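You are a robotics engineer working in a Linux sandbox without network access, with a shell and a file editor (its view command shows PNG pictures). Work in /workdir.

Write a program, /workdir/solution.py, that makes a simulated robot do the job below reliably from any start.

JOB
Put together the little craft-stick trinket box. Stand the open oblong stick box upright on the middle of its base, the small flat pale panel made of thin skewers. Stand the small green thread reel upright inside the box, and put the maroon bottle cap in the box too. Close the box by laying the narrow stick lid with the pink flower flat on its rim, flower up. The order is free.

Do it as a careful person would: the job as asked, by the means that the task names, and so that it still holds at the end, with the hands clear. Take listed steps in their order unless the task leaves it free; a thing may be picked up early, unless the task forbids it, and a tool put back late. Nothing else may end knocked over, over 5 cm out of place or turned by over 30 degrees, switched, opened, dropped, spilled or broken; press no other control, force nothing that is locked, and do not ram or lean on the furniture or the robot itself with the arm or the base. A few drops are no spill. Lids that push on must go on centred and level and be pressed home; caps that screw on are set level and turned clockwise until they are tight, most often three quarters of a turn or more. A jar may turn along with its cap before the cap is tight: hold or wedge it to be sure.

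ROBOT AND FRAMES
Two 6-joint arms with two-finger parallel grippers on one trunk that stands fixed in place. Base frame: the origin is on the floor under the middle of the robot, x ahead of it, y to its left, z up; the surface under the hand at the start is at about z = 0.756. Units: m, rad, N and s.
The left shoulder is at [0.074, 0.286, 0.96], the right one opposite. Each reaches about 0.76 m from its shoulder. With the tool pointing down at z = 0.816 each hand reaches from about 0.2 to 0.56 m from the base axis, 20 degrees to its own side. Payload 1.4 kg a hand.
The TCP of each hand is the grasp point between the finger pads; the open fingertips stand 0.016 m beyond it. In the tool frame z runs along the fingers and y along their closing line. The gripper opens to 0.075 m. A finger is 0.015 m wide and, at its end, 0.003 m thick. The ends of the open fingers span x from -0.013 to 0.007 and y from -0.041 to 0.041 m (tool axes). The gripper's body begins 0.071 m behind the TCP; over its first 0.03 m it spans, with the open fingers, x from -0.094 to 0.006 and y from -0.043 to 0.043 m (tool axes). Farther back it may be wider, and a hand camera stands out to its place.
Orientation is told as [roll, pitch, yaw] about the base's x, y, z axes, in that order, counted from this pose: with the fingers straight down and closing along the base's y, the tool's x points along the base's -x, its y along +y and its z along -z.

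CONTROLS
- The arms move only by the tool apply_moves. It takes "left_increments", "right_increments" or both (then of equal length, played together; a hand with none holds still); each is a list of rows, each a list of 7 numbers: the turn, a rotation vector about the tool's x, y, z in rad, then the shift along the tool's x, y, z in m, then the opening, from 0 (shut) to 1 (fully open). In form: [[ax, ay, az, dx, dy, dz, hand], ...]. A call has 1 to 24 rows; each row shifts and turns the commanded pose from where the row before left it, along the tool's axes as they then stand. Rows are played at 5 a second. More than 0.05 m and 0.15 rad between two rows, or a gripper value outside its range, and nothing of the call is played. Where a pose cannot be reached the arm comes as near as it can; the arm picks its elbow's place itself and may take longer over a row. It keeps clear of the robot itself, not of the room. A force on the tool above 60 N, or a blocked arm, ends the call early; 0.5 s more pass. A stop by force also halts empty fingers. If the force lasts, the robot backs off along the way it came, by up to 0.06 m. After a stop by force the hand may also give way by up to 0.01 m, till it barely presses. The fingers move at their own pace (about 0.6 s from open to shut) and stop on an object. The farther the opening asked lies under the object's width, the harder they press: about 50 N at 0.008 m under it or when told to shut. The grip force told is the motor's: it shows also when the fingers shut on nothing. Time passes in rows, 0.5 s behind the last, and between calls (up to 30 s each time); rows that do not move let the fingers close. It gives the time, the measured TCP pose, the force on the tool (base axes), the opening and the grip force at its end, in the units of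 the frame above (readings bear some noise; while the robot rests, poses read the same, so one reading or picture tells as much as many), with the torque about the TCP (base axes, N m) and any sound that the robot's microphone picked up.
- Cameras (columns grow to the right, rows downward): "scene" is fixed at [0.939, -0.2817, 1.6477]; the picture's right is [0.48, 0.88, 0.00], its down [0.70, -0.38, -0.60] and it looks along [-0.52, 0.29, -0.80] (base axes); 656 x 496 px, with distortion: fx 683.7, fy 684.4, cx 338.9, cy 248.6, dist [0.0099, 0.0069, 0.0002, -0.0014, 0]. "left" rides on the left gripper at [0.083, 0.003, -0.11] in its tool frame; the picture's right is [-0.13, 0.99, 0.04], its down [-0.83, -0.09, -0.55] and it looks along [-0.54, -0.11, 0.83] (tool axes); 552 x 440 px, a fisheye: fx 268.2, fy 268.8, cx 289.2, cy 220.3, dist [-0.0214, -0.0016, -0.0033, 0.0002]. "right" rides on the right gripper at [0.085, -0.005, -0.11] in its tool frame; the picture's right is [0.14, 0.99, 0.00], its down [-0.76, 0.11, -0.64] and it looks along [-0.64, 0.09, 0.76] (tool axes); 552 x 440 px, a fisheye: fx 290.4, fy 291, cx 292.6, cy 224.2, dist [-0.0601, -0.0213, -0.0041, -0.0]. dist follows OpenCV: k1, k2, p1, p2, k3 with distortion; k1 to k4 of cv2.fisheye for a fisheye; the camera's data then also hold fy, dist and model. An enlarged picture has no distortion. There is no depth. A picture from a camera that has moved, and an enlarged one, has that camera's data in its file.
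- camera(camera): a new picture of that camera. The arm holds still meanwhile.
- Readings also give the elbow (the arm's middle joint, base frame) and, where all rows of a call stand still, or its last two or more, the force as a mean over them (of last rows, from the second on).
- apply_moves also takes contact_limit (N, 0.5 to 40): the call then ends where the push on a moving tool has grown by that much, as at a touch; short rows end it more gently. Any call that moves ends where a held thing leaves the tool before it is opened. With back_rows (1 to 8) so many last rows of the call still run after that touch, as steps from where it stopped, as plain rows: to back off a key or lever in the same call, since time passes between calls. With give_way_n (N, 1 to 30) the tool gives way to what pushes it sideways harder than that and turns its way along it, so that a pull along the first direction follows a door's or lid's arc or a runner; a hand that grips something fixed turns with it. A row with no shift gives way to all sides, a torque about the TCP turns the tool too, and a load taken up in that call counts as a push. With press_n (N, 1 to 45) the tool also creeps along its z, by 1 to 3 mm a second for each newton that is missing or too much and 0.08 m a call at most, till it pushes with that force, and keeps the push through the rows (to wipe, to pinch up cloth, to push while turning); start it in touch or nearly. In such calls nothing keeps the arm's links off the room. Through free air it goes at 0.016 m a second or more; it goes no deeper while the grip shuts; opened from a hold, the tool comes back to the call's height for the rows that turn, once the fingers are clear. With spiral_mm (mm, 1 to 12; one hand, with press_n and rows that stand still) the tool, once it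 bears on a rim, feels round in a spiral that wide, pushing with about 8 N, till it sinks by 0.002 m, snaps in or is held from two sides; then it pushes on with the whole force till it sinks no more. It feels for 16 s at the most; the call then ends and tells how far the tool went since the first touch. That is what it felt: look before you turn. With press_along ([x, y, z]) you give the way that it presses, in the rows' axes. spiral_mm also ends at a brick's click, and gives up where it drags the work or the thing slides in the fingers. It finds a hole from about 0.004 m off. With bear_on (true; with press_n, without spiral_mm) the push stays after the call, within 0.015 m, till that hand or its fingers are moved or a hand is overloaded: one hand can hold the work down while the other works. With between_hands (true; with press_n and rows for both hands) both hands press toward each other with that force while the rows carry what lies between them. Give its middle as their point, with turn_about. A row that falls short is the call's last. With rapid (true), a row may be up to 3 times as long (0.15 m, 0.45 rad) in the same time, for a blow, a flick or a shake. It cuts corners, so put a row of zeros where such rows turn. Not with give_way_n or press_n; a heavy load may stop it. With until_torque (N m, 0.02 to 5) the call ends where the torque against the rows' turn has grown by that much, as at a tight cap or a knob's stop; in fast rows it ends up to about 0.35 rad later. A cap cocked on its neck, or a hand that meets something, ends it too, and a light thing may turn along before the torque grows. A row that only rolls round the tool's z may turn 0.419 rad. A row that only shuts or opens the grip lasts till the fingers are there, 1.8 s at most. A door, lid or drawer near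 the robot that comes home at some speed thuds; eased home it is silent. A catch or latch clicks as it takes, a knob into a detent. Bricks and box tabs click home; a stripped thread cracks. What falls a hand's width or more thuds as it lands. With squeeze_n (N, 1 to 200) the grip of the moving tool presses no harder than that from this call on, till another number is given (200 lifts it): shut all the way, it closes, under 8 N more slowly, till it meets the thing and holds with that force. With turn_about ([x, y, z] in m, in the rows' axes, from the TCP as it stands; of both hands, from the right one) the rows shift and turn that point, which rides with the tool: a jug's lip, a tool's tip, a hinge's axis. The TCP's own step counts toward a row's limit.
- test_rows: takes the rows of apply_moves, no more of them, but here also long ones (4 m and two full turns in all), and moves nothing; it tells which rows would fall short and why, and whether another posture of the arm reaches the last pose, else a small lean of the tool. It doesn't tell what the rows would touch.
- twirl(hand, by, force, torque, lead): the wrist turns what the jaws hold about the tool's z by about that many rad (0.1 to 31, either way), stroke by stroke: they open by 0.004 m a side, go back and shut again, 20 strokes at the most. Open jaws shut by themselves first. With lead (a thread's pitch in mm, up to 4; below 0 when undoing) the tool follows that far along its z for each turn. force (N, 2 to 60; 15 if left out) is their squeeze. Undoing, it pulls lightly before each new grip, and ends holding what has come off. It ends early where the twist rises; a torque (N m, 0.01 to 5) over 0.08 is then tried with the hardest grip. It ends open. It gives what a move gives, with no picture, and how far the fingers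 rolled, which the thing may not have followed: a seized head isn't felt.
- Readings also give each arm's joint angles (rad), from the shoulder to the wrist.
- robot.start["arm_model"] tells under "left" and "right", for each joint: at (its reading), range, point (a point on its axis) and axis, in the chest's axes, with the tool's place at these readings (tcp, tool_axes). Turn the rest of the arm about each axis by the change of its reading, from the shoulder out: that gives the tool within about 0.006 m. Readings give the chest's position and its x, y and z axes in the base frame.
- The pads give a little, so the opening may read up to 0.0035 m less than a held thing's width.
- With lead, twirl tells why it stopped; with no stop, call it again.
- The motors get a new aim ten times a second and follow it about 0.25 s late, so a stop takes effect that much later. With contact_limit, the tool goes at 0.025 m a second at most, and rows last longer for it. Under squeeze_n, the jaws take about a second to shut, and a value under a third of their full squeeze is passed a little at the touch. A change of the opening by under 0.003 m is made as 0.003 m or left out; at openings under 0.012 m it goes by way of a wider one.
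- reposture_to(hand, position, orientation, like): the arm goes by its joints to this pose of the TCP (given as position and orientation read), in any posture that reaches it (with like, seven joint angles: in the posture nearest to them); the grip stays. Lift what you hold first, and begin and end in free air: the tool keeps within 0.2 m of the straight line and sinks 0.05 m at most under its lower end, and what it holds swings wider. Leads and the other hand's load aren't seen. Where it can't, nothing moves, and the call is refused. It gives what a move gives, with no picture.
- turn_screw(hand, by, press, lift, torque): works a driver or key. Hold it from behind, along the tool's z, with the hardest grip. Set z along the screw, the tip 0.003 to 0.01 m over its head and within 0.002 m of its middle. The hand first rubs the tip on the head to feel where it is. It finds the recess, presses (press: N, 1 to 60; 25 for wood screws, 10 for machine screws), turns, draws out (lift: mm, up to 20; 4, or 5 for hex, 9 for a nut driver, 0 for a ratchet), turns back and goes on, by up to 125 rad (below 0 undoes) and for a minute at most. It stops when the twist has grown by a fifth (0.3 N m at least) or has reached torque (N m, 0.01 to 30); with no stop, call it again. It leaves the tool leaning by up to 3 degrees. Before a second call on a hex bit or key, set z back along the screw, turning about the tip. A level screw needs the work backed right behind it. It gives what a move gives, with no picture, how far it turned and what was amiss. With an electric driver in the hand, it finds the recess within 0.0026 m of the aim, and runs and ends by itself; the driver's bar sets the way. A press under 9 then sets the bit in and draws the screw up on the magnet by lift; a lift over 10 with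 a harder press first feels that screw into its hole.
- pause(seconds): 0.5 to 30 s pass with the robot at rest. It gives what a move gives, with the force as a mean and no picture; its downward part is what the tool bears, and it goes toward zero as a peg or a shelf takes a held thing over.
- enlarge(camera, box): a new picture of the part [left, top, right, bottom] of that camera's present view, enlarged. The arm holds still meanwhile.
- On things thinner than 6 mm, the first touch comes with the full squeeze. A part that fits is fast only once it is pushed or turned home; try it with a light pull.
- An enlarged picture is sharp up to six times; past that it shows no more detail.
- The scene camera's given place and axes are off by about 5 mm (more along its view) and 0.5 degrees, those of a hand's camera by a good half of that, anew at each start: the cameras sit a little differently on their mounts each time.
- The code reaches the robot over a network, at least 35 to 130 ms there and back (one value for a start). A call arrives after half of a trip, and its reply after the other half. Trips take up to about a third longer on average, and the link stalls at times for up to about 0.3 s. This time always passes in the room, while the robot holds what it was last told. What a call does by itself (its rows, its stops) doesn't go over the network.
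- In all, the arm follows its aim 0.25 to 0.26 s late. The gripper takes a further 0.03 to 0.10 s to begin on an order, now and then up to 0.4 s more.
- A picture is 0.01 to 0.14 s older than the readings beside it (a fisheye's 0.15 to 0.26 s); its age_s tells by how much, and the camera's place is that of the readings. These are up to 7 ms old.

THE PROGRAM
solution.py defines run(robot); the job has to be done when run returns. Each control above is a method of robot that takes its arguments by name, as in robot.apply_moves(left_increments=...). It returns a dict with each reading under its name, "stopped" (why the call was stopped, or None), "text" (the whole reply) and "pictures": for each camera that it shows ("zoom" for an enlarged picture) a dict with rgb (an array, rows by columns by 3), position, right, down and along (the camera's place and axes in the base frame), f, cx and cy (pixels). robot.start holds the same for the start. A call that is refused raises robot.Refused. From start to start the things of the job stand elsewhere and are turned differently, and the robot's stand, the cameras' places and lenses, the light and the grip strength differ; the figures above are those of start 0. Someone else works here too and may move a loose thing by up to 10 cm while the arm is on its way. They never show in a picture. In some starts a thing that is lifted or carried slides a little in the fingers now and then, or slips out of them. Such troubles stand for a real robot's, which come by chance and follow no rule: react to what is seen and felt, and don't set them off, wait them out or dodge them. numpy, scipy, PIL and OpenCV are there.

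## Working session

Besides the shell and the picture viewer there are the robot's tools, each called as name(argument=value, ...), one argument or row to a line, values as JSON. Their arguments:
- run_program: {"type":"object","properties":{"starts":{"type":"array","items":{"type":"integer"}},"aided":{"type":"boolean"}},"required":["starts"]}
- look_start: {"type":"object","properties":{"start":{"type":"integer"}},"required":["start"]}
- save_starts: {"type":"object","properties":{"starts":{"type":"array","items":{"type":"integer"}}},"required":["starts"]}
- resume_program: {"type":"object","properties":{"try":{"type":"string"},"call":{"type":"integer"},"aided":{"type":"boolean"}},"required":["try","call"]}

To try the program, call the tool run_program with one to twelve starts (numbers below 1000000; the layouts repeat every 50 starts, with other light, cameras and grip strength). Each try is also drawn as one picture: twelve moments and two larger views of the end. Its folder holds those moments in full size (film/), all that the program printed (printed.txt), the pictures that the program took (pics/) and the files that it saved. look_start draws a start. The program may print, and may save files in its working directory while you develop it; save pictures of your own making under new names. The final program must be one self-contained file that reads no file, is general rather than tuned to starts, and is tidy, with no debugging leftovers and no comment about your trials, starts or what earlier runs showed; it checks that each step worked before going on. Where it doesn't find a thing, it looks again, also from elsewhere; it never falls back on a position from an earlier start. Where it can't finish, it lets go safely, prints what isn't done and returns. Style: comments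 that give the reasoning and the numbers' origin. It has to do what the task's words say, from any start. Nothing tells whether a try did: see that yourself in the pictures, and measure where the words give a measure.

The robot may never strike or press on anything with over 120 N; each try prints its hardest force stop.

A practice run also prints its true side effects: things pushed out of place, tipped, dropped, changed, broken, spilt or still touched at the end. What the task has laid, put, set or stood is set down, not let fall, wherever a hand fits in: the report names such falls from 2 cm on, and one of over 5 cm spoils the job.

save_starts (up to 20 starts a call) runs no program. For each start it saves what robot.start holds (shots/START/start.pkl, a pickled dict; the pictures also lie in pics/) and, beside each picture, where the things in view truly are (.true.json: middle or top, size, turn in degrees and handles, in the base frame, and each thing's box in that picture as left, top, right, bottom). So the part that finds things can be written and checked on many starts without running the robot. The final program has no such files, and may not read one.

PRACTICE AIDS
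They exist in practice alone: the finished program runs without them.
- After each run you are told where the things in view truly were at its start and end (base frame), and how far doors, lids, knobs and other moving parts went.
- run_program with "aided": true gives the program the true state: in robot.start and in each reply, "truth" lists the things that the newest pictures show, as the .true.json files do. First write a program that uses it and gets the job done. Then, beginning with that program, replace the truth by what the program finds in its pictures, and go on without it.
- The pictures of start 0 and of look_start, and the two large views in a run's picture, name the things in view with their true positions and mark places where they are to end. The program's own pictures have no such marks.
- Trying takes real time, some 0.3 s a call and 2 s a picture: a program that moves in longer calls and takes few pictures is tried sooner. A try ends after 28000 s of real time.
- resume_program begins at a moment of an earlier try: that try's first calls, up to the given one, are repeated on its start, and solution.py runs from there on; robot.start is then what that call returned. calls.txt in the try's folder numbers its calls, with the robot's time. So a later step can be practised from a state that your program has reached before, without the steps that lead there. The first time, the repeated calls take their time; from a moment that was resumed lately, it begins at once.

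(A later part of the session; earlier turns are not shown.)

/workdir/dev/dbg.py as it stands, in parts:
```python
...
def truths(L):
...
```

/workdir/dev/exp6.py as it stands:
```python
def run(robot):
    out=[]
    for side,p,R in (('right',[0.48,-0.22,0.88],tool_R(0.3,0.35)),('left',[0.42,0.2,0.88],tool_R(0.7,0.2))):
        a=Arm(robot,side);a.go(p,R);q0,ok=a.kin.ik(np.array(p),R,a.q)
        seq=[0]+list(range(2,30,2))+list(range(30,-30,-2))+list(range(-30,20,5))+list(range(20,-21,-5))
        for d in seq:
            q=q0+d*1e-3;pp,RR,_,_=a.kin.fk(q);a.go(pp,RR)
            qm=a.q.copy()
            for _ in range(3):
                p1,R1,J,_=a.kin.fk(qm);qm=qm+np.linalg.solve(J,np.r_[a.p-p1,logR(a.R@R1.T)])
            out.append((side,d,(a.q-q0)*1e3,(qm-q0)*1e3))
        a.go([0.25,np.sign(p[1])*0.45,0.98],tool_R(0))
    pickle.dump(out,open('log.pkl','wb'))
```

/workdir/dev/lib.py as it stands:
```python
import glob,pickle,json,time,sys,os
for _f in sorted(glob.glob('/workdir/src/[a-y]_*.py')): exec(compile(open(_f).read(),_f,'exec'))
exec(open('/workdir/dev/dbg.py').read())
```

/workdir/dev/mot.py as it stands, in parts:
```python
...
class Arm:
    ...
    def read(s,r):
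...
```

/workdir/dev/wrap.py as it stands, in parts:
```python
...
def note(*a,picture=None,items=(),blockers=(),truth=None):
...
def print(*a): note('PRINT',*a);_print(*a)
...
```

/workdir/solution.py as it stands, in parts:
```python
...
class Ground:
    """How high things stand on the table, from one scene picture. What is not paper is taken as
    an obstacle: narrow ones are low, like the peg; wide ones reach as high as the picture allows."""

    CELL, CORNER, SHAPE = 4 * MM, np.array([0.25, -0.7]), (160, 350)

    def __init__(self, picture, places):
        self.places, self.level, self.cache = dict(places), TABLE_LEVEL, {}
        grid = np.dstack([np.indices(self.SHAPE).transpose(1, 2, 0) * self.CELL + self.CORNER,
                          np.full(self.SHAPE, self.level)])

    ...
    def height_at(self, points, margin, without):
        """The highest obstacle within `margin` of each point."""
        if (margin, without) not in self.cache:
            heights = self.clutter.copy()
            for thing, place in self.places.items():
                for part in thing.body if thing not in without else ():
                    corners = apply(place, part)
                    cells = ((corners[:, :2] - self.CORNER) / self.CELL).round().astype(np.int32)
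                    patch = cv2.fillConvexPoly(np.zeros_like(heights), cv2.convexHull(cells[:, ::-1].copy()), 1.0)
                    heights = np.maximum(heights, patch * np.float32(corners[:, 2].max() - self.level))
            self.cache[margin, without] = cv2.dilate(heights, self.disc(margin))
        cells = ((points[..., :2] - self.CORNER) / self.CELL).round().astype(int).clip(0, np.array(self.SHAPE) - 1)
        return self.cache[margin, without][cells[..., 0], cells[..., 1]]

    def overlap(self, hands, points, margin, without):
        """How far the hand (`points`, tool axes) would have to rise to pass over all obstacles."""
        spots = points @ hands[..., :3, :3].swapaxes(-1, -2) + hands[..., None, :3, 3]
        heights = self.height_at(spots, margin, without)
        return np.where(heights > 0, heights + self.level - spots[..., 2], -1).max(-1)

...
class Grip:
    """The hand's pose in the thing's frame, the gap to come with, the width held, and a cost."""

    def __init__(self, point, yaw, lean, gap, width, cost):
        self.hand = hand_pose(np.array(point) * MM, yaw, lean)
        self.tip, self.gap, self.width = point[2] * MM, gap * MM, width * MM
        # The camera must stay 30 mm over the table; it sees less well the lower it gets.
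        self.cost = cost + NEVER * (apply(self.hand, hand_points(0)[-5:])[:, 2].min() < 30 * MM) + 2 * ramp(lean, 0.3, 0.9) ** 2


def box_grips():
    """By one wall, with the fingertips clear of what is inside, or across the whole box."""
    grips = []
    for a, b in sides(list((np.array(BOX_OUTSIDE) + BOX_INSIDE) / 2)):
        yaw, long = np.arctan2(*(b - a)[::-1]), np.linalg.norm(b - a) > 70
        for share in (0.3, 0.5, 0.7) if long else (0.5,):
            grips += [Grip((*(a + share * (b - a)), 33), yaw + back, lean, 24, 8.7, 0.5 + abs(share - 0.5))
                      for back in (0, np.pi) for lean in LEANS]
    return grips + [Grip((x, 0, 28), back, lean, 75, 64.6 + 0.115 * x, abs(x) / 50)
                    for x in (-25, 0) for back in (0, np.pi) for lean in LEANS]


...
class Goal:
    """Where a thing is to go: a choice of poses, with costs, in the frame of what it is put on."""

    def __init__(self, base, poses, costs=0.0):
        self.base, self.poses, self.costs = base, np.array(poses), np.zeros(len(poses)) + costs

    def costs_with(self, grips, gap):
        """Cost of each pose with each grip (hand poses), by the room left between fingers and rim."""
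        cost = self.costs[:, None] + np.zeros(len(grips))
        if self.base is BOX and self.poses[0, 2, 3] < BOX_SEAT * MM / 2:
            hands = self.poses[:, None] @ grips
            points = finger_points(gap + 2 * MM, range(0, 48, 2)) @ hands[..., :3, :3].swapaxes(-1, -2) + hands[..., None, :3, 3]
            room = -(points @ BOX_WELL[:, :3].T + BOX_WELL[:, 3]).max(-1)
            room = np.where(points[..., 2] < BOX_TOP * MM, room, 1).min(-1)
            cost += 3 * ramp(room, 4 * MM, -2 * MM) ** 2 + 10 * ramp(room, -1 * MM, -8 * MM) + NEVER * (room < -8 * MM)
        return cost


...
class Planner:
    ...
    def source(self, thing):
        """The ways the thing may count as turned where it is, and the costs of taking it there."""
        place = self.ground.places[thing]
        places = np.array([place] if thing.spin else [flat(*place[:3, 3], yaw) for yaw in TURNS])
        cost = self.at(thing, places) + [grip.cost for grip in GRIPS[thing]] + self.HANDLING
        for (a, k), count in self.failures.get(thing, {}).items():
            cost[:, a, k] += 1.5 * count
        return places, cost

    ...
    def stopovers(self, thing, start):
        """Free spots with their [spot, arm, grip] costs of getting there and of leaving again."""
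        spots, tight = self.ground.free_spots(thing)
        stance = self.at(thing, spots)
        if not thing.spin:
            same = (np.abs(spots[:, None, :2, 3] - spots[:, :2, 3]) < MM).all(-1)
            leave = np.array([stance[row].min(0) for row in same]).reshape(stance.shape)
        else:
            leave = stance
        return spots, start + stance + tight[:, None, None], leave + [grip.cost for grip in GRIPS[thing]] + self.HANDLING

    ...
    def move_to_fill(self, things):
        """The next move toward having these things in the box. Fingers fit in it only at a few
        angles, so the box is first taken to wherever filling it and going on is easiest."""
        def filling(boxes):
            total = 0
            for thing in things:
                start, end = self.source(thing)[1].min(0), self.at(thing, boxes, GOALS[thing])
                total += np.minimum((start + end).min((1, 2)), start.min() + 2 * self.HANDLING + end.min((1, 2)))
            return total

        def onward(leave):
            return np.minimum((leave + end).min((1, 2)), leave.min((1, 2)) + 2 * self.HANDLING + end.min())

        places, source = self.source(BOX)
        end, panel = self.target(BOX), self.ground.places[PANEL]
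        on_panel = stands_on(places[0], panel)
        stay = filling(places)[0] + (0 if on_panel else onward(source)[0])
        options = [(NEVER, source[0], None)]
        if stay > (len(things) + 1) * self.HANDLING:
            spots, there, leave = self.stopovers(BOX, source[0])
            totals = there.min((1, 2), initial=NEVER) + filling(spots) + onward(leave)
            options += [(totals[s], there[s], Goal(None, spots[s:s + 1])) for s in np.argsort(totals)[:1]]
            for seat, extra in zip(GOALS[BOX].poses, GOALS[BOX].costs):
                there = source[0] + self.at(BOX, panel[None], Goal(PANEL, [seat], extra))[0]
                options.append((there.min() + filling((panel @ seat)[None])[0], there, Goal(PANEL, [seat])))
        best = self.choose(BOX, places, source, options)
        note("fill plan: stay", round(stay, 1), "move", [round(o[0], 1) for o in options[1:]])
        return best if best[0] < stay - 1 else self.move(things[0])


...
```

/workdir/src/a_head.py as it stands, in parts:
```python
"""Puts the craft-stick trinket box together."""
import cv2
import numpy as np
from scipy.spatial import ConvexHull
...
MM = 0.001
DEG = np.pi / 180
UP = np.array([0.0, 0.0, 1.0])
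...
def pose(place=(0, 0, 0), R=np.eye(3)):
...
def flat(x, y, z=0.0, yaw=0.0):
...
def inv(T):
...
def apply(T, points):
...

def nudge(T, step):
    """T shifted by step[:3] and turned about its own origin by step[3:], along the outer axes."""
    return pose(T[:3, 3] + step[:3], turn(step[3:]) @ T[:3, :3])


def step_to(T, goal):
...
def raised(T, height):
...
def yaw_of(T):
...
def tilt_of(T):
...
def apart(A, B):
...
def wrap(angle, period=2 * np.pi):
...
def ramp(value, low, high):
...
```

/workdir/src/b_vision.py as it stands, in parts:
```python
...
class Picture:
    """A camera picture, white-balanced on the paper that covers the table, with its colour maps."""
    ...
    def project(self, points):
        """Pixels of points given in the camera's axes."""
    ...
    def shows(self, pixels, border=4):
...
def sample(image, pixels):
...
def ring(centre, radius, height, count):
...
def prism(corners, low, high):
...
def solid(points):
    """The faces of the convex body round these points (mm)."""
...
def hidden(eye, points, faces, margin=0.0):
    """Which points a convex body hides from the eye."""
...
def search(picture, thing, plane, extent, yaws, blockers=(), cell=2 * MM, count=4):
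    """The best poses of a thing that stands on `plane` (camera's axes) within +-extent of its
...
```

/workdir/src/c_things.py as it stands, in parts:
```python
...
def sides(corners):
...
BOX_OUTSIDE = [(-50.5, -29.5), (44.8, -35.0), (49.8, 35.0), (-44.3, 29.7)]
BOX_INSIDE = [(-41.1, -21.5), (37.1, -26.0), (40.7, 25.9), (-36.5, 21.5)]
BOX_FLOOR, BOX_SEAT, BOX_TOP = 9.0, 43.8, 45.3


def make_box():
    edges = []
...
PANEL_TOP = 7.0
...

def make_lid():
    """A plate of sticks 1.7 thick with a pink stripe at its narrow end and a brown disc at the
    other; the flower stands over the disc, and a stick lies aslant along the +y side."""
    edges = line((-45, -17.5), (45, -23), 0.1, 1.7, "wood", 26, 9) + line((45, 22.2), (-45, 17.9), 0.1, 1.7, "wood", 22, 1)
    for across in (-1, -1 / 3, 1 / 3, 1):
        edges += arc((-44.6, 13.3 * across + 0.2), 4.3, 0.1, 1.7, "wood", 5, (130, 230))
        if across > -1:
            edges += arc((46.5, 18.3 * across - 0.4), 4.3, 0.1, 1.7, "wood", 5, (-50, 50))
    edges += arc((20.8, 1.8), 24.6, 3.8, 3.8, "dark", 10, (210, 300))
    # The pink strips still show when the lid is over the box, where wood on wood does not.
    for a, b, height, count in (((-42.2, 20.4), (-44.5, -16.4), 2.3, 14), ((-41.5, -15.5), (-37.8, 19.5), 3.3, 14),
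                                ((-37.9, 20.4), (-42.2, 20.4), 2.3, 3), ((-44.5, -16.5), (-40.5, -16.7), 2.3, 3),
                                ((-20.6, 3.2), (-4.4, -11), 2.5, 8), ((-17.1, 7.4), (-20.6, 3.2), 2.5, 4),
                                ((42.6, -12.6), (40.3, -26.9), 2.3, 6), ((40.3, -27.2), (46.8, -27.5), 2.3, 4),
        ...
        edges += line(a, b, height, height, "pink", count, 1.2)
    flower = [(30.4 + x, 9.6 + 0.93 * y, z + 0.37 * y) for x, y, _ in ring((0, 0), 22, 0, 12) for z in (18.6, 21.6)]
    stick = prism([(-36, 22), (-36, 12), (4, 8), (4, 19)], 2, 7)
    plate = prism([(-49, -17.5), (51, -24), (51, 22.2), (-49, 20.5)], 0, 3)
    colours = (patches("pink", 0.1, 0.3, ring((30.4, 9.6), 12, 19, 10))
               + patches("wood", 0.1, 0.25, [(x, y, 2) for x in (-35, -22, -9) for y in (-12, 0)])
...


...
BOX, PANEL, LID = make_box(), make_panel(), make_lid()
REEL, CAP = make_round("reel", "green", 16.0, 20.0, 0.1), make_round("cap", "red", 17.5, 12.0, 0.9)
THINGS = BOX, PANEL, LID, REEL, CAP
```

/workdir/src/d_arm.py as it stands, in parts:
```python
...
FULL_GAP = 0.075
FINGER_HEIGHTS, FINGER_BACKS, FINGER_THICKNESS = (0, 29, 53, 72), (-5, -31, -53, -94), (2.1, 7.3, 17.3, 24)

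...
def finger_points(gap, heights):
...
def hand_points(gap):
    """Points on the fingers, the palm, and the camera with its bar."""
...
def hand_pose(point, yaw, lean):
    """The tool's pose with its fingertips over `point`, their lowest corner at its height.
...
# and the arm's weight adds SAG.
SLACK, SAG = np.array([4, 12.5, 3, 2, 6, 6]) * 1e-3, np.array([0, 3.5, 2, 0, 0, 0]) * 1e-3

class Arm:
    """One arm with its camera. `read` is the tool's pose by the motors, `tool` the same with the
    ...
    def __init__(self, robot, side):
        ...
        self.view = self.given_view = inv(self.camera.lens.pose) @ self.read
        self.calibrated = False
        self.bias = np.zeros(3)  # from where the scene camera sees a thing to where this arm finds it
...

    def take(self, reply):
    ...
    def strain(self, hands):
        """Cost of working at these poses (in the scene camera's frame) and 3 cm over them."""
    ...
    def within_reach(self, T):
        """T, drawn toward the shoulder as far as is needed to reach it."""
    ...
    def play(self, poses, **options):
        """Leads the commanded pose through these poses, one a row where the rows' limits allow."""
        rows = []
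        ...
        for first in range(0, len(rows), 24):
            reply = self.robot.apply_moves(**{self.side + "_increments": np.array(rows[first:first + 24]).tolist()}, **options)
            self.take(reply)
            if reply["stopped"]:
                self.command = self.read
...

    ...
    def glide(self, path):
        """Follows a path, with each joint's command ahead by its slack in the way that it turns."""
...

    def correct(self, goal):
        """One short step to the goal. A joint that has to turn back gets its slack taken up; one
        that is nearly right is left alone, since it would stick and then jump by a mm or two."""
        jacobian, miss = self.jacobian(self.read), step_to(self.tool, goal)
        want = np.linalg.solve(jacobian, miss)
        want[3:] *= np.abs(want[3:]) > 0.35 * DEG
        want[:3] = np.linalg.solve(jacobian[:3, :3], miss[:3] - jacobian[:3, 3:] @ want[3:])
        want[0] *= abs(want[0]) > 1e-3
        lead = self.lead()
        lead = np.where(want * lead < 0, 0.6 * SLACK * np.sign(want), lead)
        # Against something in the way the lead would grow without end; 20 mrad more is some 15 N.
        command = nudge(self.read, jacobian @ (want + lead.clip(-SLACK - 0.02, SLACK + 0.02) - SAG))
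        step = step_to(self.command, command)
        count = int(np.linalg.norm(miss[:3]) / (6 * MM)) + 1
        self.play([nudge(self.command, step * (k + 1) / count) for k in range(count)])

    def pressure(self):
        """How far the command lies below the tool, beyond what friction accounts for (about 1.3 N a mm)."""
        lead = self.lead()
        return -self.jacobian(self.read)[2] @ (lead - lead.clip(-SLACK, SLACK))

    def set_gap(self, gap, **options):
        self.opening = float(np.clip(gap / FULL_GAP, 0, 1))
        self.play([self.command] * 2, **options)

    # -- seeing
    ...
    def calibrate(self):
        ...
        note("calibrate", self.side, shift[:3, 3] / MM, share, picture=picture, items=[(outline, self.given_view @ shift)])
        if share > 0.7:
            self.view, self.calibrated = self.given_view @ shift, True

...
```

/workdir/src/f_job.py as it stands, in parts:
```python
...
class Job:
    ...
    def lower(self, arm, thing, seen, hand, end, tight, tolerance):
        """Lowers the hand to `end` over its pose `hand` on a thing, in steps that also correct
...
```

View /workdir/dev/a.png

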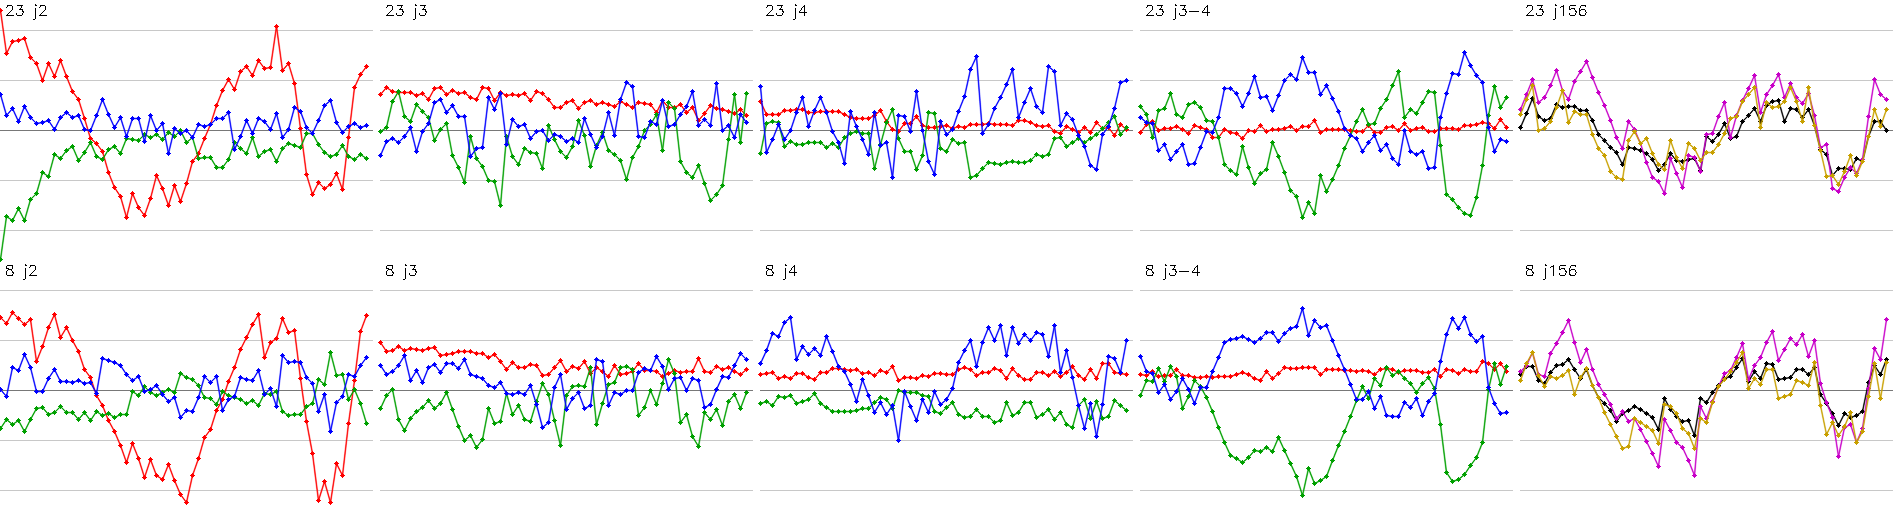

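```bash
cd /workdir && cp -r src dev/src_old && python - <<'E'
import re
def sub(f,a,b):
    s=open(f).read();assert s.count(a)==1,(f,a,s.count(a));open(f,'w').write(s.replace(a,b))
f='src/d_arm.py'
sub(f,"(2.1, 7.3, 17.3, 24)","(2.7, 7.9, 17.3, 24)")
sub(f,"np.array([4, 12.5, 3, 2, 6, 6])","np.array([4.5, 13.5, 6, 6, 8, 6])")
sub(f,"self.calibrated = False","self.calibration = 0.4  # the best share of the fingers' outline found so far")
sub(f,"""        if share > 0.7:
            self.view, self.calibrated = self.given_view @ shift, True""","""        if share > self.calibration:
            self.view, self.calibration = self.given_view @ shift, share""")
sub(f,"""            reply = self.robot.apply_moves(**{self.side + "_increments": np.array(rows[first:first + 24]).tolist()}, **options)
            self.take(reply)
""","""            options[self.side + "_increments"] = np.array(rows[first:first + 24]).tolist()
            reply = self.robot.apply_moves(**options)
            self.take(reply)
""")
s=open(f).read()
a=s.index("    def correct(self, goal):");b=s.index("    def pressure(self):")
s=s[:a]+'''    def correct(self, goal):
        """One short step to the goal. A joint that has to turn back gets its slack taken up; one
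        that is nearly right is left alone, since it would stick and then jump by a mm or two."""
        jacobian, miss = self.jacobian(self.read), step_to(self.tool, self.within_reach(goal))
        want = np.linalg.solve(jacobian, miss)
        want[3:] *= np.abs(want[3:]) > 0.35 * DEG
        want[:3] = np.linalg.solve(jacobian[:3, :3], miss[:3] - jacobian[:3, 3:] @ want[3:])
        want[0] *= abs(want[0]) > 1e-3
        # Part of the present lead is chance, so it is blended with the usual one. Against
        # something in the way the push thus levels off at three times the step.
        lead, usual = self.lead(), SLACK * np.sign(want)
        lead = np.where(want == 0, lead, np.where(want * lead < 0, 0.7 * usual, 0.65 * lead + 0.35 * usual))
        step = step_to(self.command, nudge(self.read, jacobian @ (want + lead - SAG)))
        count = int(np.linalg.norm(miss[:3]) / (6 * MM)) + 1
        self.play([nudge(self.command, step * (k + 1) / count) for k in range(count)])

    def rise(self, *heights):
        start = self.tool
        self.glide([self.within_reach(raised(start, height)) for height in heights])

'''+s[b:]
s=s.replace("""        self.play([self.command] * 2, **options)
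""","""        for _ in range(3):
            before = self.gap
            self.play([self.command] * 2, **options)
            if abs(self.gap - gap) < 0.2 * MM or abs(self.gap - before) < 0.3 * MM:
                break
""").replace("""    def set_gap(self, gap, **options):
""","""    def set_gap(self, gap, **options):
        \"\"\"Moves the fingers and waits until they are there or stand still.\"\"\"
""")
open(f,'w').write(s)

f='src/c_things.py'
sub(f,"BOX_FLOOR, BOX_SEAT, BOX_TOP = 9.0, 43.8, 45.3\n","""BOX_FLOOR, BOX_SEAT, BOX_TOP = 9.0, 43.8, 45.3
BOX_WELL = solid(prism(BOX_INSIDE, -100, 200))
BOX_WALLS = [solid(prism(outer + inner, 0, BOX_TOP)) for outer, inner in zip(sides(BOX_OUTSIDE), sides(BOX_INSIDE))]
""")
sub(f,"def make_lid():","FLOWER = 30.4, 9.6\n\n\ndef make_lid():")
sub(f,"flower = [(30.4 + x, 9.6 + 0.93 * y,","flower = [(FLOWER[0] + x, FLOWER[1] + 0.93 * y,")
sub(f,"ring((30.4, 9.6), 12, 19, 10)","ring(FLOWER, 12, 19, 10)")
E
cat > src/e_plan.py <<'E'
# ---------------------------------------------------------------- ways to hold and to put each thing

TABLE_LEVEL = 0.76  # within 1 cm; the hands' cameras tell the rest
NEVER = 1000.0
TURNS = np.arange(0, 360, 15) * DEG
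LEANS = np.arange(0, 51, 10) * DEG
# Firm enough for things of 3 to 30 g, and far from denting them (N).
SQUEEZE = {BOX: 25, LID: 18, REEL: 15, CAP: 12}
# How much the fingers open to let go; in the box there is little room for it.
RELEASE = {BOX: 9 * MM, LID: 12 * MM, REEL: 4 * MM, CAP: 7 * MM}


class Grip:
    """The hand's pose in the thing's frame, the gap to come with, the width held, and a cost."""

    def __init__(self, point, yaw, lean, gap, width, cost):
        self.hand = hand_pose(np.array(point) * MM, yaw, lean)
        self.tip, self.gap, self.width = point[2] * MM, gap * MM, width * MM
        # The camera must stay 30 mm over the table; it sees less well the lower it gets.
        too_low = apply(self.hand, hand_points(0)[-5:])[:, 2].min() < 30 * MM
        self.cost = cost + NEVER * too_low + 2 * ramp(lean, 0.3, 0.9) ** 2


def box_grips():
    """By one wall, with the fingertips clear of what is inside, or across the whole box."""
    grips = []
    for a, b in sides(list((np.array(BOX_OUTSIDE) + BOX_INSIDE) / 2)):
        yaw, long = np.arctan2(*(b - a)[::-1]), np.linalg.norm(b - a) > 70
        for share in (0.3, 0.5, 0.7) if long else (0.5,):
            grips += [Grip((*(a + share * (b - a)), 33), yaw + back, lean, 24, 8.7, 0.5 + abs(share - 0.5))
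                      for back in (0, np.pi) for lean in LEANS]
    return grips + [Grip((x, 0, 28), back, lean, 75, 65.2 + 0.115 * x, abs(x) / 50)
                    for x in (-25, 0) for back in (0, np.pi) for lean in LEANS]


def lid_grips():
    """By the flower, like a knob, or by the plate's long edges. The flower slopes across the
    lid, so it holds only while the fingers close within 40 degrees of the lid's length. At the
    edges the fingertips are on the table, as near to the heavy end as they can be without
    touching the flower, which begins at x = 12 and is 28 high."""
    grips = []
    for lean in LEANS:
        grips += [Grip((*FLOWER, 8), (side + off) * DEG, lean, 56, 36, 1.5 * (off / 40) ** 2)
                  for side in (90, 270) for off in (0, -20, 20, -40, 40)]
        for yaw, spill in ((0, 7 + 28 * np.tan(max(42 * DEG - lean, 0))), (np.pi, 5 + 28 * np.tan(lean))):
            for x in sorted({min(10 - spill, -4), -30}):
                grips.append(Grip((x, 0, 0), yaw, lean, 58, 40.3 + 0.11 * x, 0.5 - x / 40 + 2 * lean))
    return grips


GRIPS = {
    BOX: box_grips(),
    LID: lid_grips(),
    # The box is too narrow for whole fingers, so these two are held by their top 6 or 7 mm:
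    # the reel from both sides (with a narrow gap to take it from the box), the cap by its wall.
    REEL: [Grip((0, 0, 13), 0, lean, gap, 31.5, cost) for lean in LEANS for gap, cost in ((48, 0), (38, 2))],
    CAP: [Grip((0, side * 16.5, 5.5), 0, lean, 16, 3.3, 0) for lean in LEANS for side in (-1, 1)],
}


def crowding(hands, gap):
    """Cost of hand poses (in the box's frame) by the room left between the fingers and the walls."""
    points = carried(hands, finger_points(gap, range(0, 48, 2)))
    room = -(points @ BOX_WELL[:, :3].T + BOX_WELL[:, 3]).max(-1)
    room = np.where(points[..., 2] < BOX_TOP * MM, room, 1).min(-1)
    return ramp(room, 4 * MM, 0) ** 2 + 2 * ramp(room, 1.2 * MM, 0) + NEVER * (room < 0)


class Goal:
    """Where a thing is to go: a choice of poses, with costs, in the frame of what it is put on."""

    def __init__(self, base, poses, costs=0.0, inside=False):
        self.base, self.poses, self.costs, self.inside = base, np.array(poses), np.zeros(len(poses)) + costs, inside

    def costs_with(self, hands, gap):
        """Cost of each pose with each of the hand poses (in the thing's frame)."""
        return self.costs[:, None] + (crowding(self.poses[:, None] @ hands, gap) if self.inside else np.zeros(len(hands)))


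def in_box(x):
    """On the floor, or a few mm over it where the fingers could not open any lower."""
    choices = [(yaw, up) for yaw in range(0, 360, 10) for up in (0, 3, 6, 9)]
    return Goal(BOX, [flat(x * MM, 0, (BOX_FLOOR + up) * MM, yaw * DEG) for yaw, up in choices],
                [up / 6 + (up / 9) ** 2 for _, up in choices], inside=True)


def lengthwise(base, height, offs, costs, reversed_cost):
    return Goal(base, [flat(0, 0, height * MM, (end + off) * DEG) for end in (0, 180) for off in offs],
                np.r_[costs, np.add(costs, reversed_cost)])


# The box is 77 long inside: the cap (35) goes in the narrow end and the reel (32) in the wide one,
# where the fingers fit beside it. The box's feet only just fit on the panel and the lid only rests
# on the short rim sticks, so both go lengthwise; a few degrees off are allowed where reach is short.
GOALS = {
    CAP: in_box(-19.5),
    REEL: in_box(19.5),
    BOX: lengthwise(PANEL, PANEL_TOP, (0, -4, 4, -7, 7), (0, 0.8, 0.8, 2.5, 2.5), 0),
    LID: lengthwise(BOX, BOX_SEAT, (0, -4, 4), (0, 1.5, 1.5), 0.5),
}
LEVEL = 4 * DEG  # what tilts more than this does not lie flat


def skew(thing, base):
    return abs(wrap(yaw_of(thing) - yaw_of(base), np.pi))


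def stands_on(box, panel):
    """The box's feet are all on the panel while it is within 8 mm of the middle and 11 degrees of lengthwise."""
    return apart(box, panel) < 8 * MM and skew(box, panel) < 11 * DEG and tilt_of(box) < LEVEL


def closes(lid, box):
    """The lid overlaps each short rim stick by 11 mm, so within 7 mm of the middle it lies safely."""
    return apart(lid, box) < 7 * MM and skew(lid, box) < 10 * DEG and tilt_of(lid) < 1.5 * LEVEL


def over(thing, place, point):
    """Whether a point lies over the thing's footprint."""
    faces = thing.solids[0]
    return bool((faces[:, :3] @ np.r_[apply(inv(place), point)[:2], MM] + faces[:, 3] < 0).all())


# ---------------------------------------------------------------- the table

class Ground:
    """How high things stand on the table, from one scene picture. What is not paper is taken as
    an obstacle: narrow ones are low, like the peg; wide ones reach as high as the picture allows."""

    CELL, CORNER, SHAPE = 4 * MM, np.array([0.25, -0.7]), (160, 350)

    def __init__(self, picture, places):
        self.places, self.cache = dict(places), {}
        grid = np.dstack([np.indices(self.SHAPE).transpose(1, 2, 0) * self.CELL + self.CORNER,
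                          np.full(self.SHAPE, TABLE_LEVEL)])

        def covered(height):
            pixels = picture.project(apply(inv(picture.pose), grid + UP * height))
            return ~picture.shows(pixels, 0) | (sample(picture.maps["paper"], pixels) < 0.5)

        foot = covered(0)
        for thing, place in places.items():
            for faces in thing.solids:
                foot &= ~hidden(apply(inv(place), picture.pose[:3, 3]), apply(inv(place), grid), faces, 8 * MM)
        narrow, wide = (cv2.morphologyEx(foot.astype(np.uint8), cv2.MORPH_OPEN, disc) > 0
                        for disc in (np.ones((2, 2)), self.disc(14 * MM)))
        # What shows before a good stretch of paper has begun is the floor, not something on the table.
        wide &= np.cumsum(~foot, axis=0) * self.CELL > 0.15
        self.clutter = np.where(narrow, 15 * MM, 0).astype(np.float32)
        for height in np.arange(20, 110, 10) * MM:
            self.clutter[wide] = height
            wide &= covered(height)

    def update(self, thing, place):
        self.places[thing], self.cache = place, {}

    def disc(self, radius):
        size = 2 * round(radius / self.CELL) + 1
        return cv2.getStructuringElement(cv2.MORPH_ELLIPSE, (size, size))

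    def height_at(self, points, margin, without):
        """The highest obstacle within `margin` of each point."""
        if (margin, without) not in self.cache:
            heights = self.clutter.copy()
            for thing, place in self.places.items():
                for part in thing.body if thing not in without else ():
                    corners = apply(place, part)
                    cells = ((corners[:, :2] - self.CORNER) / self.CELL).round().astype(np.int32)
                    patch = cv2.fillConvexPoly(np.zeros_like(heights), cv2.convexHull(cells[:, ::-1].copy()), 1.0)
                    heights = np.maximum(heights, patch * np.float32(corners[:, 2].max() - TABLE_LEVEL))
            self.cache[margin, without] = cv2.dilate(heights, self.disc(margin))
        cells = ((points[..., :2] - self.CORNER) / self.CELL).round().astype(int).clip(0, np.array(self.SHAPE) - 1)
        return self.cache[margin, without][cells[..., 0], cells[..., 1]]

    def overlap(self, hands, points, margin, without):
        """How far the hand (`points`, tool axes) would have to rise to pass over all obstacles."""
        spots = carried(hands, points)
        heights = self.height_at(spots, margin, without)
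        return np.where(heights > 0, heights + TABLE_LEVEL - spots[..., 2], -1).max(-1)

    def free_spots(self, thing, known):
        """Places with room for the thing, with a cost for tight ones. Pale floor looks like
        paper, so they keep between and behind points that are `known` to be on the table."""
        edges = ConvexHull(np.vstack([known, known + (0.1, 0)])).equations
        points = np.mgrid[0.3:0.7:0.02, -0.4:0.4:0.02].reshape(2, -1).T
        points = points[(points @ edges[:, :2].T + edges[:, 2]).max(1) < -15 * MM]
        spots = np.array([flat(*point, TABLE_LEVEL, yaw) for point in points for yaw in TURNS]).reshape(-1, 4, 4)
        cover = carried(spots, thing.footprint)
        beyond = (cover[..., :2] @ edges[:, :2].T + edges[:, 2]).max((1, 2))
        cost = 4 * ramp(beyond, 0, 25 * MM) ** 2 + NEVER * (beyond > 25 * MM)
        for margin, price in ((12, NEVER), (20, 3), (28, 1), (44, 0.3)):
            cost += price * (self.height_at(cover, margin * MM, (thing,)).max(1) > 0)
        return spots[cost < NEVER], cost[cost < NEVER]

    def stances(self, arm, hands, gap, without):
        """Cost of working at these hand poses, by the arm's stretch and the room round the hand."""
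        cost = arm.strain(hands)
        able = cost < NEVER
        for margin, price in ((4, 10), (12, 2), (24, 0.5)):
            overlap = self.overlap(hands[able], hand_points(gap), margin * MM, without)
            cost[able] += price * ramp(overlap, -6 * MM, 6 * MM)
        return cost


# ---------------------------------------------------------------- choosing the next move

Move = namedtuple("Move", "cost thing arm grip place goal")


class Planner:
    """Chooses arm, grip and place by their costs. A thing that no one grip can take to its
    goal is first set down where another grip or the other hand can."""

    HANDLING = 2.5  # the cost of one more pick and put

    def __init__(self, arms, ground, places, known, failures):
        self.arms, self.ground, self.places, self.known, self.failures = arms, ground, places, known, failures

    def holding(self, thing, places, without=()):
        """Costs as [place, arm, grip] of holding the thing at the places."""
        return np.stack([np.stack([self.ground.stances(arm, places @ grip.hand, grip.gap, (thing, *without))
                                   for grip in GRIPS[thing]], -1) for arm in self.arms], 1)

    def putting(self, thing, places, goal):
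        """Costs as [place, arm, grip] of the thing's best pose on a base that stands at the places."""
        cost = np.full((len(places), len(self.arms), len(GRIPS[thing])), NEVER)
        for k, grip in enumerate(GRIPS[thing]):
            gap = grip.width + RELEASE[thing]
            own = goal.costs_with(grip.hand[None], gap)[:, 0]
            best = [p for p in np.argsort(own)[:20] if own[p] < NEVER]
            for a, arm in enumerate(self.arms if best else ()):
                hands = places[:, None] @ (goal.poses[best] @ grip.hand)
                cost[:, a, k] = (self.ground.stances(arm, hands, gap, (thing, goal.base)) + own[best]).min(1)
        return cost

    def taking(self, thing):
        """The ways the thing may count as turned where it is, and the costs of taking it there."""
        place, box = self.places[thing], self.places[BOX]
        places = np.array([place] if thing.spin else [place @ flat(0, 0, 0, yaw) for yaw in TURNS])
        on_box = thing is not BOX and over(BOX, box, place[:3, 3])
        cost = self.holding(thing, places, (BOX,) * on_box) + self.HANDLING
        for k, grip in enumerate(GRIPS[thing]):
            cost[:, :, k] += grip.cost + (crowding(inv(box) @ places @ grip.hand, grip.gap)[:, None] if on_box else 0)
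            cost[:, :, k] += [1.5 * self.failures.count((arm, grip)) for arm in self.arms]
        return places, cost

    def finishing(self, thing):
        return self.putting(thing, self.places[GOALS[thing].base][None], GOALS[thing])[0]

    def stopovers(self, thing, start):
        """Free spots with their [spot, arm, grip] costs of getting there and of leaving again."""
        spots, tight = self.ground.free_spots(thing, self.known)
        stance = leave = self.holding(thing, spots)
        if not thing.spin:
            same = (np.abs(spots[:, None, :2, 3] - spots[:, :2, 3]) < MM).all(-1)
            leave = np.array([stance[row].min(0) for row in same]).reshape(stance.shape)
        return spots, start + stance + tight[:, None, None], leave + [grip.cost for grip in GRIPS[thing]] + self.HANDLING

    def choose(self, thing, places, source, options):
        total, costs, goal = min(options, key=lambda option: option[0])
        a, k = np.unravel_index(costs.argmin(), costs.shape)
        return Move(total, thing, self.arms[a], GRIPS[thing][k], places[source[:, a, k].argmin()], goal)

    def move(self, thing, aside=False):
        """The best move toward the thing's goal or, with `aside`, out of the way."""
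        places, source = self.taking(thing)
        start, end = source.min(0), self.finishing(thing)
        options = [((start + end).min() + NEVER * aside, start + end, GOALS[thing])]
        if options[0][0] > 2 * self.HANDLING + start.min():
            spots, there, leave = self.stopovers(thing, start)
            totals = there.min((1, 2), initial=NEVER) + (leave + end).min((1, 2), initial=NEVER)
            options += [(totals[s], there[s], Goal(None, spots[s:s + 1])) for s in np.argsort(totals)[:1]]
        return self.choose(thing, places, source, options)

    def move_to_fill(self, things):
        """The next move toward having these things in the box. Fingers fit in it only at a few
        angles, so the box is first taken to wherever filling it and going on is easiest."""
        starts = {thing: self.taking(thing)[1].min(0) for thing in things}

        def via(start, end):
            direct = (start + end).min((-1, -2))
            return np.minimum(direct, start.min((-1, -2)) + 2 * self.HANDLING + end.min((-1, -2)))

        def filling(boxes):
            return sum(via(starts[thing], self.putting(thing, boxes, GOALS[thing])) for thing in things)

        places, source = self.taking(BOX)
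        end, panel = self.finishing(BOX), self.places[PANEL]
        stay = filling(places)[0] + (0 if stands_on(places[0], panel) else via(source[0], end))
        options = [(NEVER, source[0], None)]
        if stay > (len(things) + 1) * self.HANDLING and all(start.min() < NEVER for start in starts.values()):
            spots, there, leave = self.stopovers(BOX, source[0])
            few = np.argsort(there.min((1, 2), initial=NEVER) + via(leave, end))[:600]
            totals = there[few].min((1, 2), initial=NEVER) + via(leave[few], end) + filling(spots[few])
            options += [(total, there[s], Goal(None, spots[s:s + 1])) for total, s in zip(totals, few)]
            if not any(apart(self.places[thing], panel) < PANEL.radius for thing in things):
                for seat, extra in zip(GOALS[BOX].poses, GOALS[BOX].costs):
                    there = source[0] + self.putting(BOX, panel[None], Goal(PANEL, [seat], extra))[0]
                    options.append((there.min() + filling((panel @ seat)[None])[0], there, Goal(PANEL, [seat])))
        best = self.choose(BOX, places, source, options)
        note("fill plan: stay", round(stay, 1), "move", round(best.cost, 1))
        return best if best.cost < min(stay - 1, NEVER) else self.move(things[0])


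E
python - <<'E'
def sub(f,a,b):
    s=open(f).read();assert s.count(a)==1,(f,a,s.count(a));open(f,'w').write(s.replace(a,b))
sub('/workdir/src/a_head.py','import cv2\n','from collections import namedtuple\n\nimport cv2\n')
sub('/workdir/src/a_head.py','def nudge(','''def carried(poses, points):
    """The points as each of a stack of poses places them."""
    return points @ poses[..., :3, :3].swapaxes(-1, -2) + poses[..., None, :3, 3]


def nudge(''')
E
cat > dev/t8.py <<'E'
exec(open('/workdir/dev/lib.py').read())
from multiprocessing import Pool
def one(s):
    class R: start=pickle.load(open(f'shots/{s}/start.pkl','rb'))
    pic=Picture(R.start['pictures']['scene']);places={}
    T=truths(json.load(open(f'shots/{s}/pics/000_scene.true.json'))['things'])
    for th in THINGS:
        plane=flat(*T[th.name][:2,3],0.76);places[th]=plane@search(pic,th,inv(pic.pose)@plane,(0.03,0.03),th.yaws)[0][1]
    arms=[Arm(R,'left'),Arm(R,'right')];t0=time.process_time();g=Ground(pic,places);done=set();out=f'{s:2d}'
    known=np.vstack([apply(p,t.corners)[:,:2] for t,p in places.items()])
    for it in range(9):
        g.cache={};P=Planner(arms,g,g.places,known,[]);miss=[t for t in (CAP,REEL) if t not in done]
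        m=P.move_to_fill(miss) if miss else P.move(BOX) if not stands_on(g.places[BOX],g.places[PANEL]) else P.move(LID)
        total,th,arm,gr,src,goal=m;lean=(np.pi-tilt_of(gr.hand))/DEG
        base=g.places[goal.base] if goal.base else np.eye(4);gap=gr.width+RELEASE[th]
        c=g.stances(arm,base@goal.poses@gr.hand,gap,(th,goal.base))+goal.costs_with(gr.hand[None],gap)[:,0]
        seat=goal.poses[c.argmin()];dst=base@seat;c0=g.stances(arm,(src@gr.hand)[None],gr.gap,(th,))[0]
        out+=f'|{th.name}>{goal.base.name[0] if goal.base else "s"} {arm.side[0].upper()}{lean:.0f}{"o" if gr.gap>0.07 else "f" if gr.gap==0.056 else ""} {c0:.1f}+{c.min():.1f}'+(f'^{seat[2,3]/MM-9:.0f}' if goal.inside and seat[2,3]>0.01 else '')
        if total>=NEVER: out+=' IMPOSSIBLE';break
        if goal.base is BOX: done.add(th);del g.places[th]
        else: g.places[th]=dst
        if LID in done: break
    return out+f' {time.process_time()-t0:.0f}s'
with Pool(os.cpu_count()) as p: print('\n'.join(p.map(one,map(int,sys.argv[1:]),1)))
E
nproc; OMP_NUM_THREADS=1 QUIET=1 python dev/t8.py $(seq 0 29)
```

```text
2
 0|box>s R20o 0.0+0.0|cap>b L20 0.0+0.0|reel>b L20 0.0+1.1^3|box>p R30 0.0+0.1|lid>b R30f 0.8+0.2 15s
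 1|box>s R30 0.0+0.0|cap>b L30 0.0+0.0|reel>b L30 0.0+1.2^3|box>p L30 0.0+0.0|lid>b R40f 0.2+0.4 14s
 2|box>p R30 1.0+0.0|cap>b L30 0.0+0.8|reel>b L30 0.0+1.2^3|lid>b R30f 0.0+0.0 6s
 3|box>p R30o 0.3+0.0|cap>b L20 0.0+0.2|reel>b R40 0.9+2.8^9|lid>b R30f 0.0+0.5 12s
 4|box>p R30o 0.0+0.0|cap>b L30 0.0+0.0|reel>b L30 0.0+1.3^3|lid>b L30f 0.0+0.5 6s
 5|box>p R30o 0.2+0.0|cap>b L30 0.0+0.0|reel>b R40 0.3+2.8^9|lid>b R0 0.0+0.3 13s
 6|box>s R30o 0.0+0.0|cap>b L30 0.0+0.0|reel>b L30 0.0+1.2^3|box>p R30 0.0+0.5|lid>b R40f 0.0+0.0 13s
 7|box>s R0o 0.0+0.0|cap>b L40 0.0+0.9^3|reel>b L30 0.0+1.9^3|box>p R30o 0.0+0.0|lid>b R30 0.0+0.0 13s
 8|box>p L30o 0.0+0.0|cap>b L20 0.0+0.0|reel>b L20 0.0+3.0^9|lid>b L20f 0.2+0.0 11s
 9|box>s R20 0.0+0.0|cap>b R20 0.2+0.0|reel>b L30 0.6+1.2^3|box>p R30 0.0+0.0|lid>b R30f 0.0+0.4 14s
10|cap>b R40 2.3+1.0^3|reel>b R30 0.0+1.2^3|box>p R20o 0.0+0.1|lid>b R20f 0.0+0.1 7s
11|box>p R40 0.0+0.0|cap>b L20 0.0+0.0|reel>b L20 0.0+3.2^9|lid>b R40f 0.2+0.7 12s
12|box>p L30 0.0+1.0|cap>b L20 0.0+0.0|reel>b L20 0.0+1.1^3|lid>b L10f 0.0+0.0 5s
13|box>p R20o 0.9+0.0|cap>b R40 0.0+0.9^3|reel>b R30 0.0+1.2^3|lid>b R0f 0.0+0.4 8s
14|cap>b R30 0.2+0.0|reel>b R30 2.0+1.2^3|box>p R20o 0.0+0.0|lid>b R20f 0.0+0.0 8s
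15|box>s R30o 0.4+0.0|cap>b L20 0.0+0.0|reel>b L20 0.0+1.1^3|box>p L40o 0.0+0.0|lid>b R40f 0.0+0.2 12s
16|box>s R0 0.0+0.0|cap>b L30 0.0+0.7|reel>b R30 0.1+1.2^3|box>p R30o 0.0+0.0|lid>b R20f 0.2+0.0 12s
17|box>p R20 0.0+0.0|cap>b L20 0.0+0.0|reel>b L20 0.0+1.1^3|lid>b R0 0.0+0.3 5s
18|box>s R10o 0.0+0.0|cap>b L20 0.0+0.0|reel>b L20 0.0+1.1^3|box>p L40o 0.0+0.0|lid>b L40 0.0+0.5 12s
19|box>p R50o 0.0+0.0|cap>b L20 0.0+0.0|reel>b L20 0.0+2.1^3|lid>b L20f 0.0+0.5 5s
20|cap>b R40 1.8+1.0^3|reel>b R20 0.0+1.1^3|box>p R40o 0.0+0.1|lid>b R40 0.0+0.6 6s
21|box>p R20 0.2+0.0|cap>b L40 0.0+1.0^3|reel>b R30 0.2+1.2^3|lid>b R20f 0.0+0.0 10s
22|box>p R0o 0.0+0.0|cap>b R20 0.5+0.0|reel>b L30 0.0+1.2^3|lid>b R0f 0.3+0.0 5s
23|box>s R30o 0.0+0.0|cap>b L40 0.0+2.2^3|reel>b L30 0.2+2.3^3|box>p R30 0.0+0.0|lid>b R30f 0.0+0.9 11s
24|box>p R20 0.5+0.0|cap>b R40 0.2+0.9^3|reel>b R30 0.0+1.3^3|lid>b R20f 0.7+0.5 10s
25|box>s R20o 0.0+0.0|cap>b R30 0.0+0.0|reel>b L20 0.0+1.3^3|box>p R30 0.0+0.1|lid>b R40f 0.1+0.6 15s
26|box>s R20o 0.0+0.0|cap>b L20 0.0+0.0|reel>b L20 0.0+1.1^3|box>p L20 0.0+0.0|lid>b L30f 0.6+0.0 12s
27|cap>b R30 1.1+0.0|reel>b R30 0.0+1.2^3|box>p R20o 0.2+0.0|lid>b R10f 0.0+0.0 8s
28|box>s R40o 0.0+0.1|cap>b L30 0.0+0.0|reel>b L20 0.0+1.1^3|box>p L20 0.0+0.0|lid>b L30f 0.0+0.5 11s
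29|cap>b R40 0.7+0.9^3|reel>b R20 0.0+1.1^3|box>p R0o 0.0+0.0|lid>b R0f 0.8+0.0 8s
```

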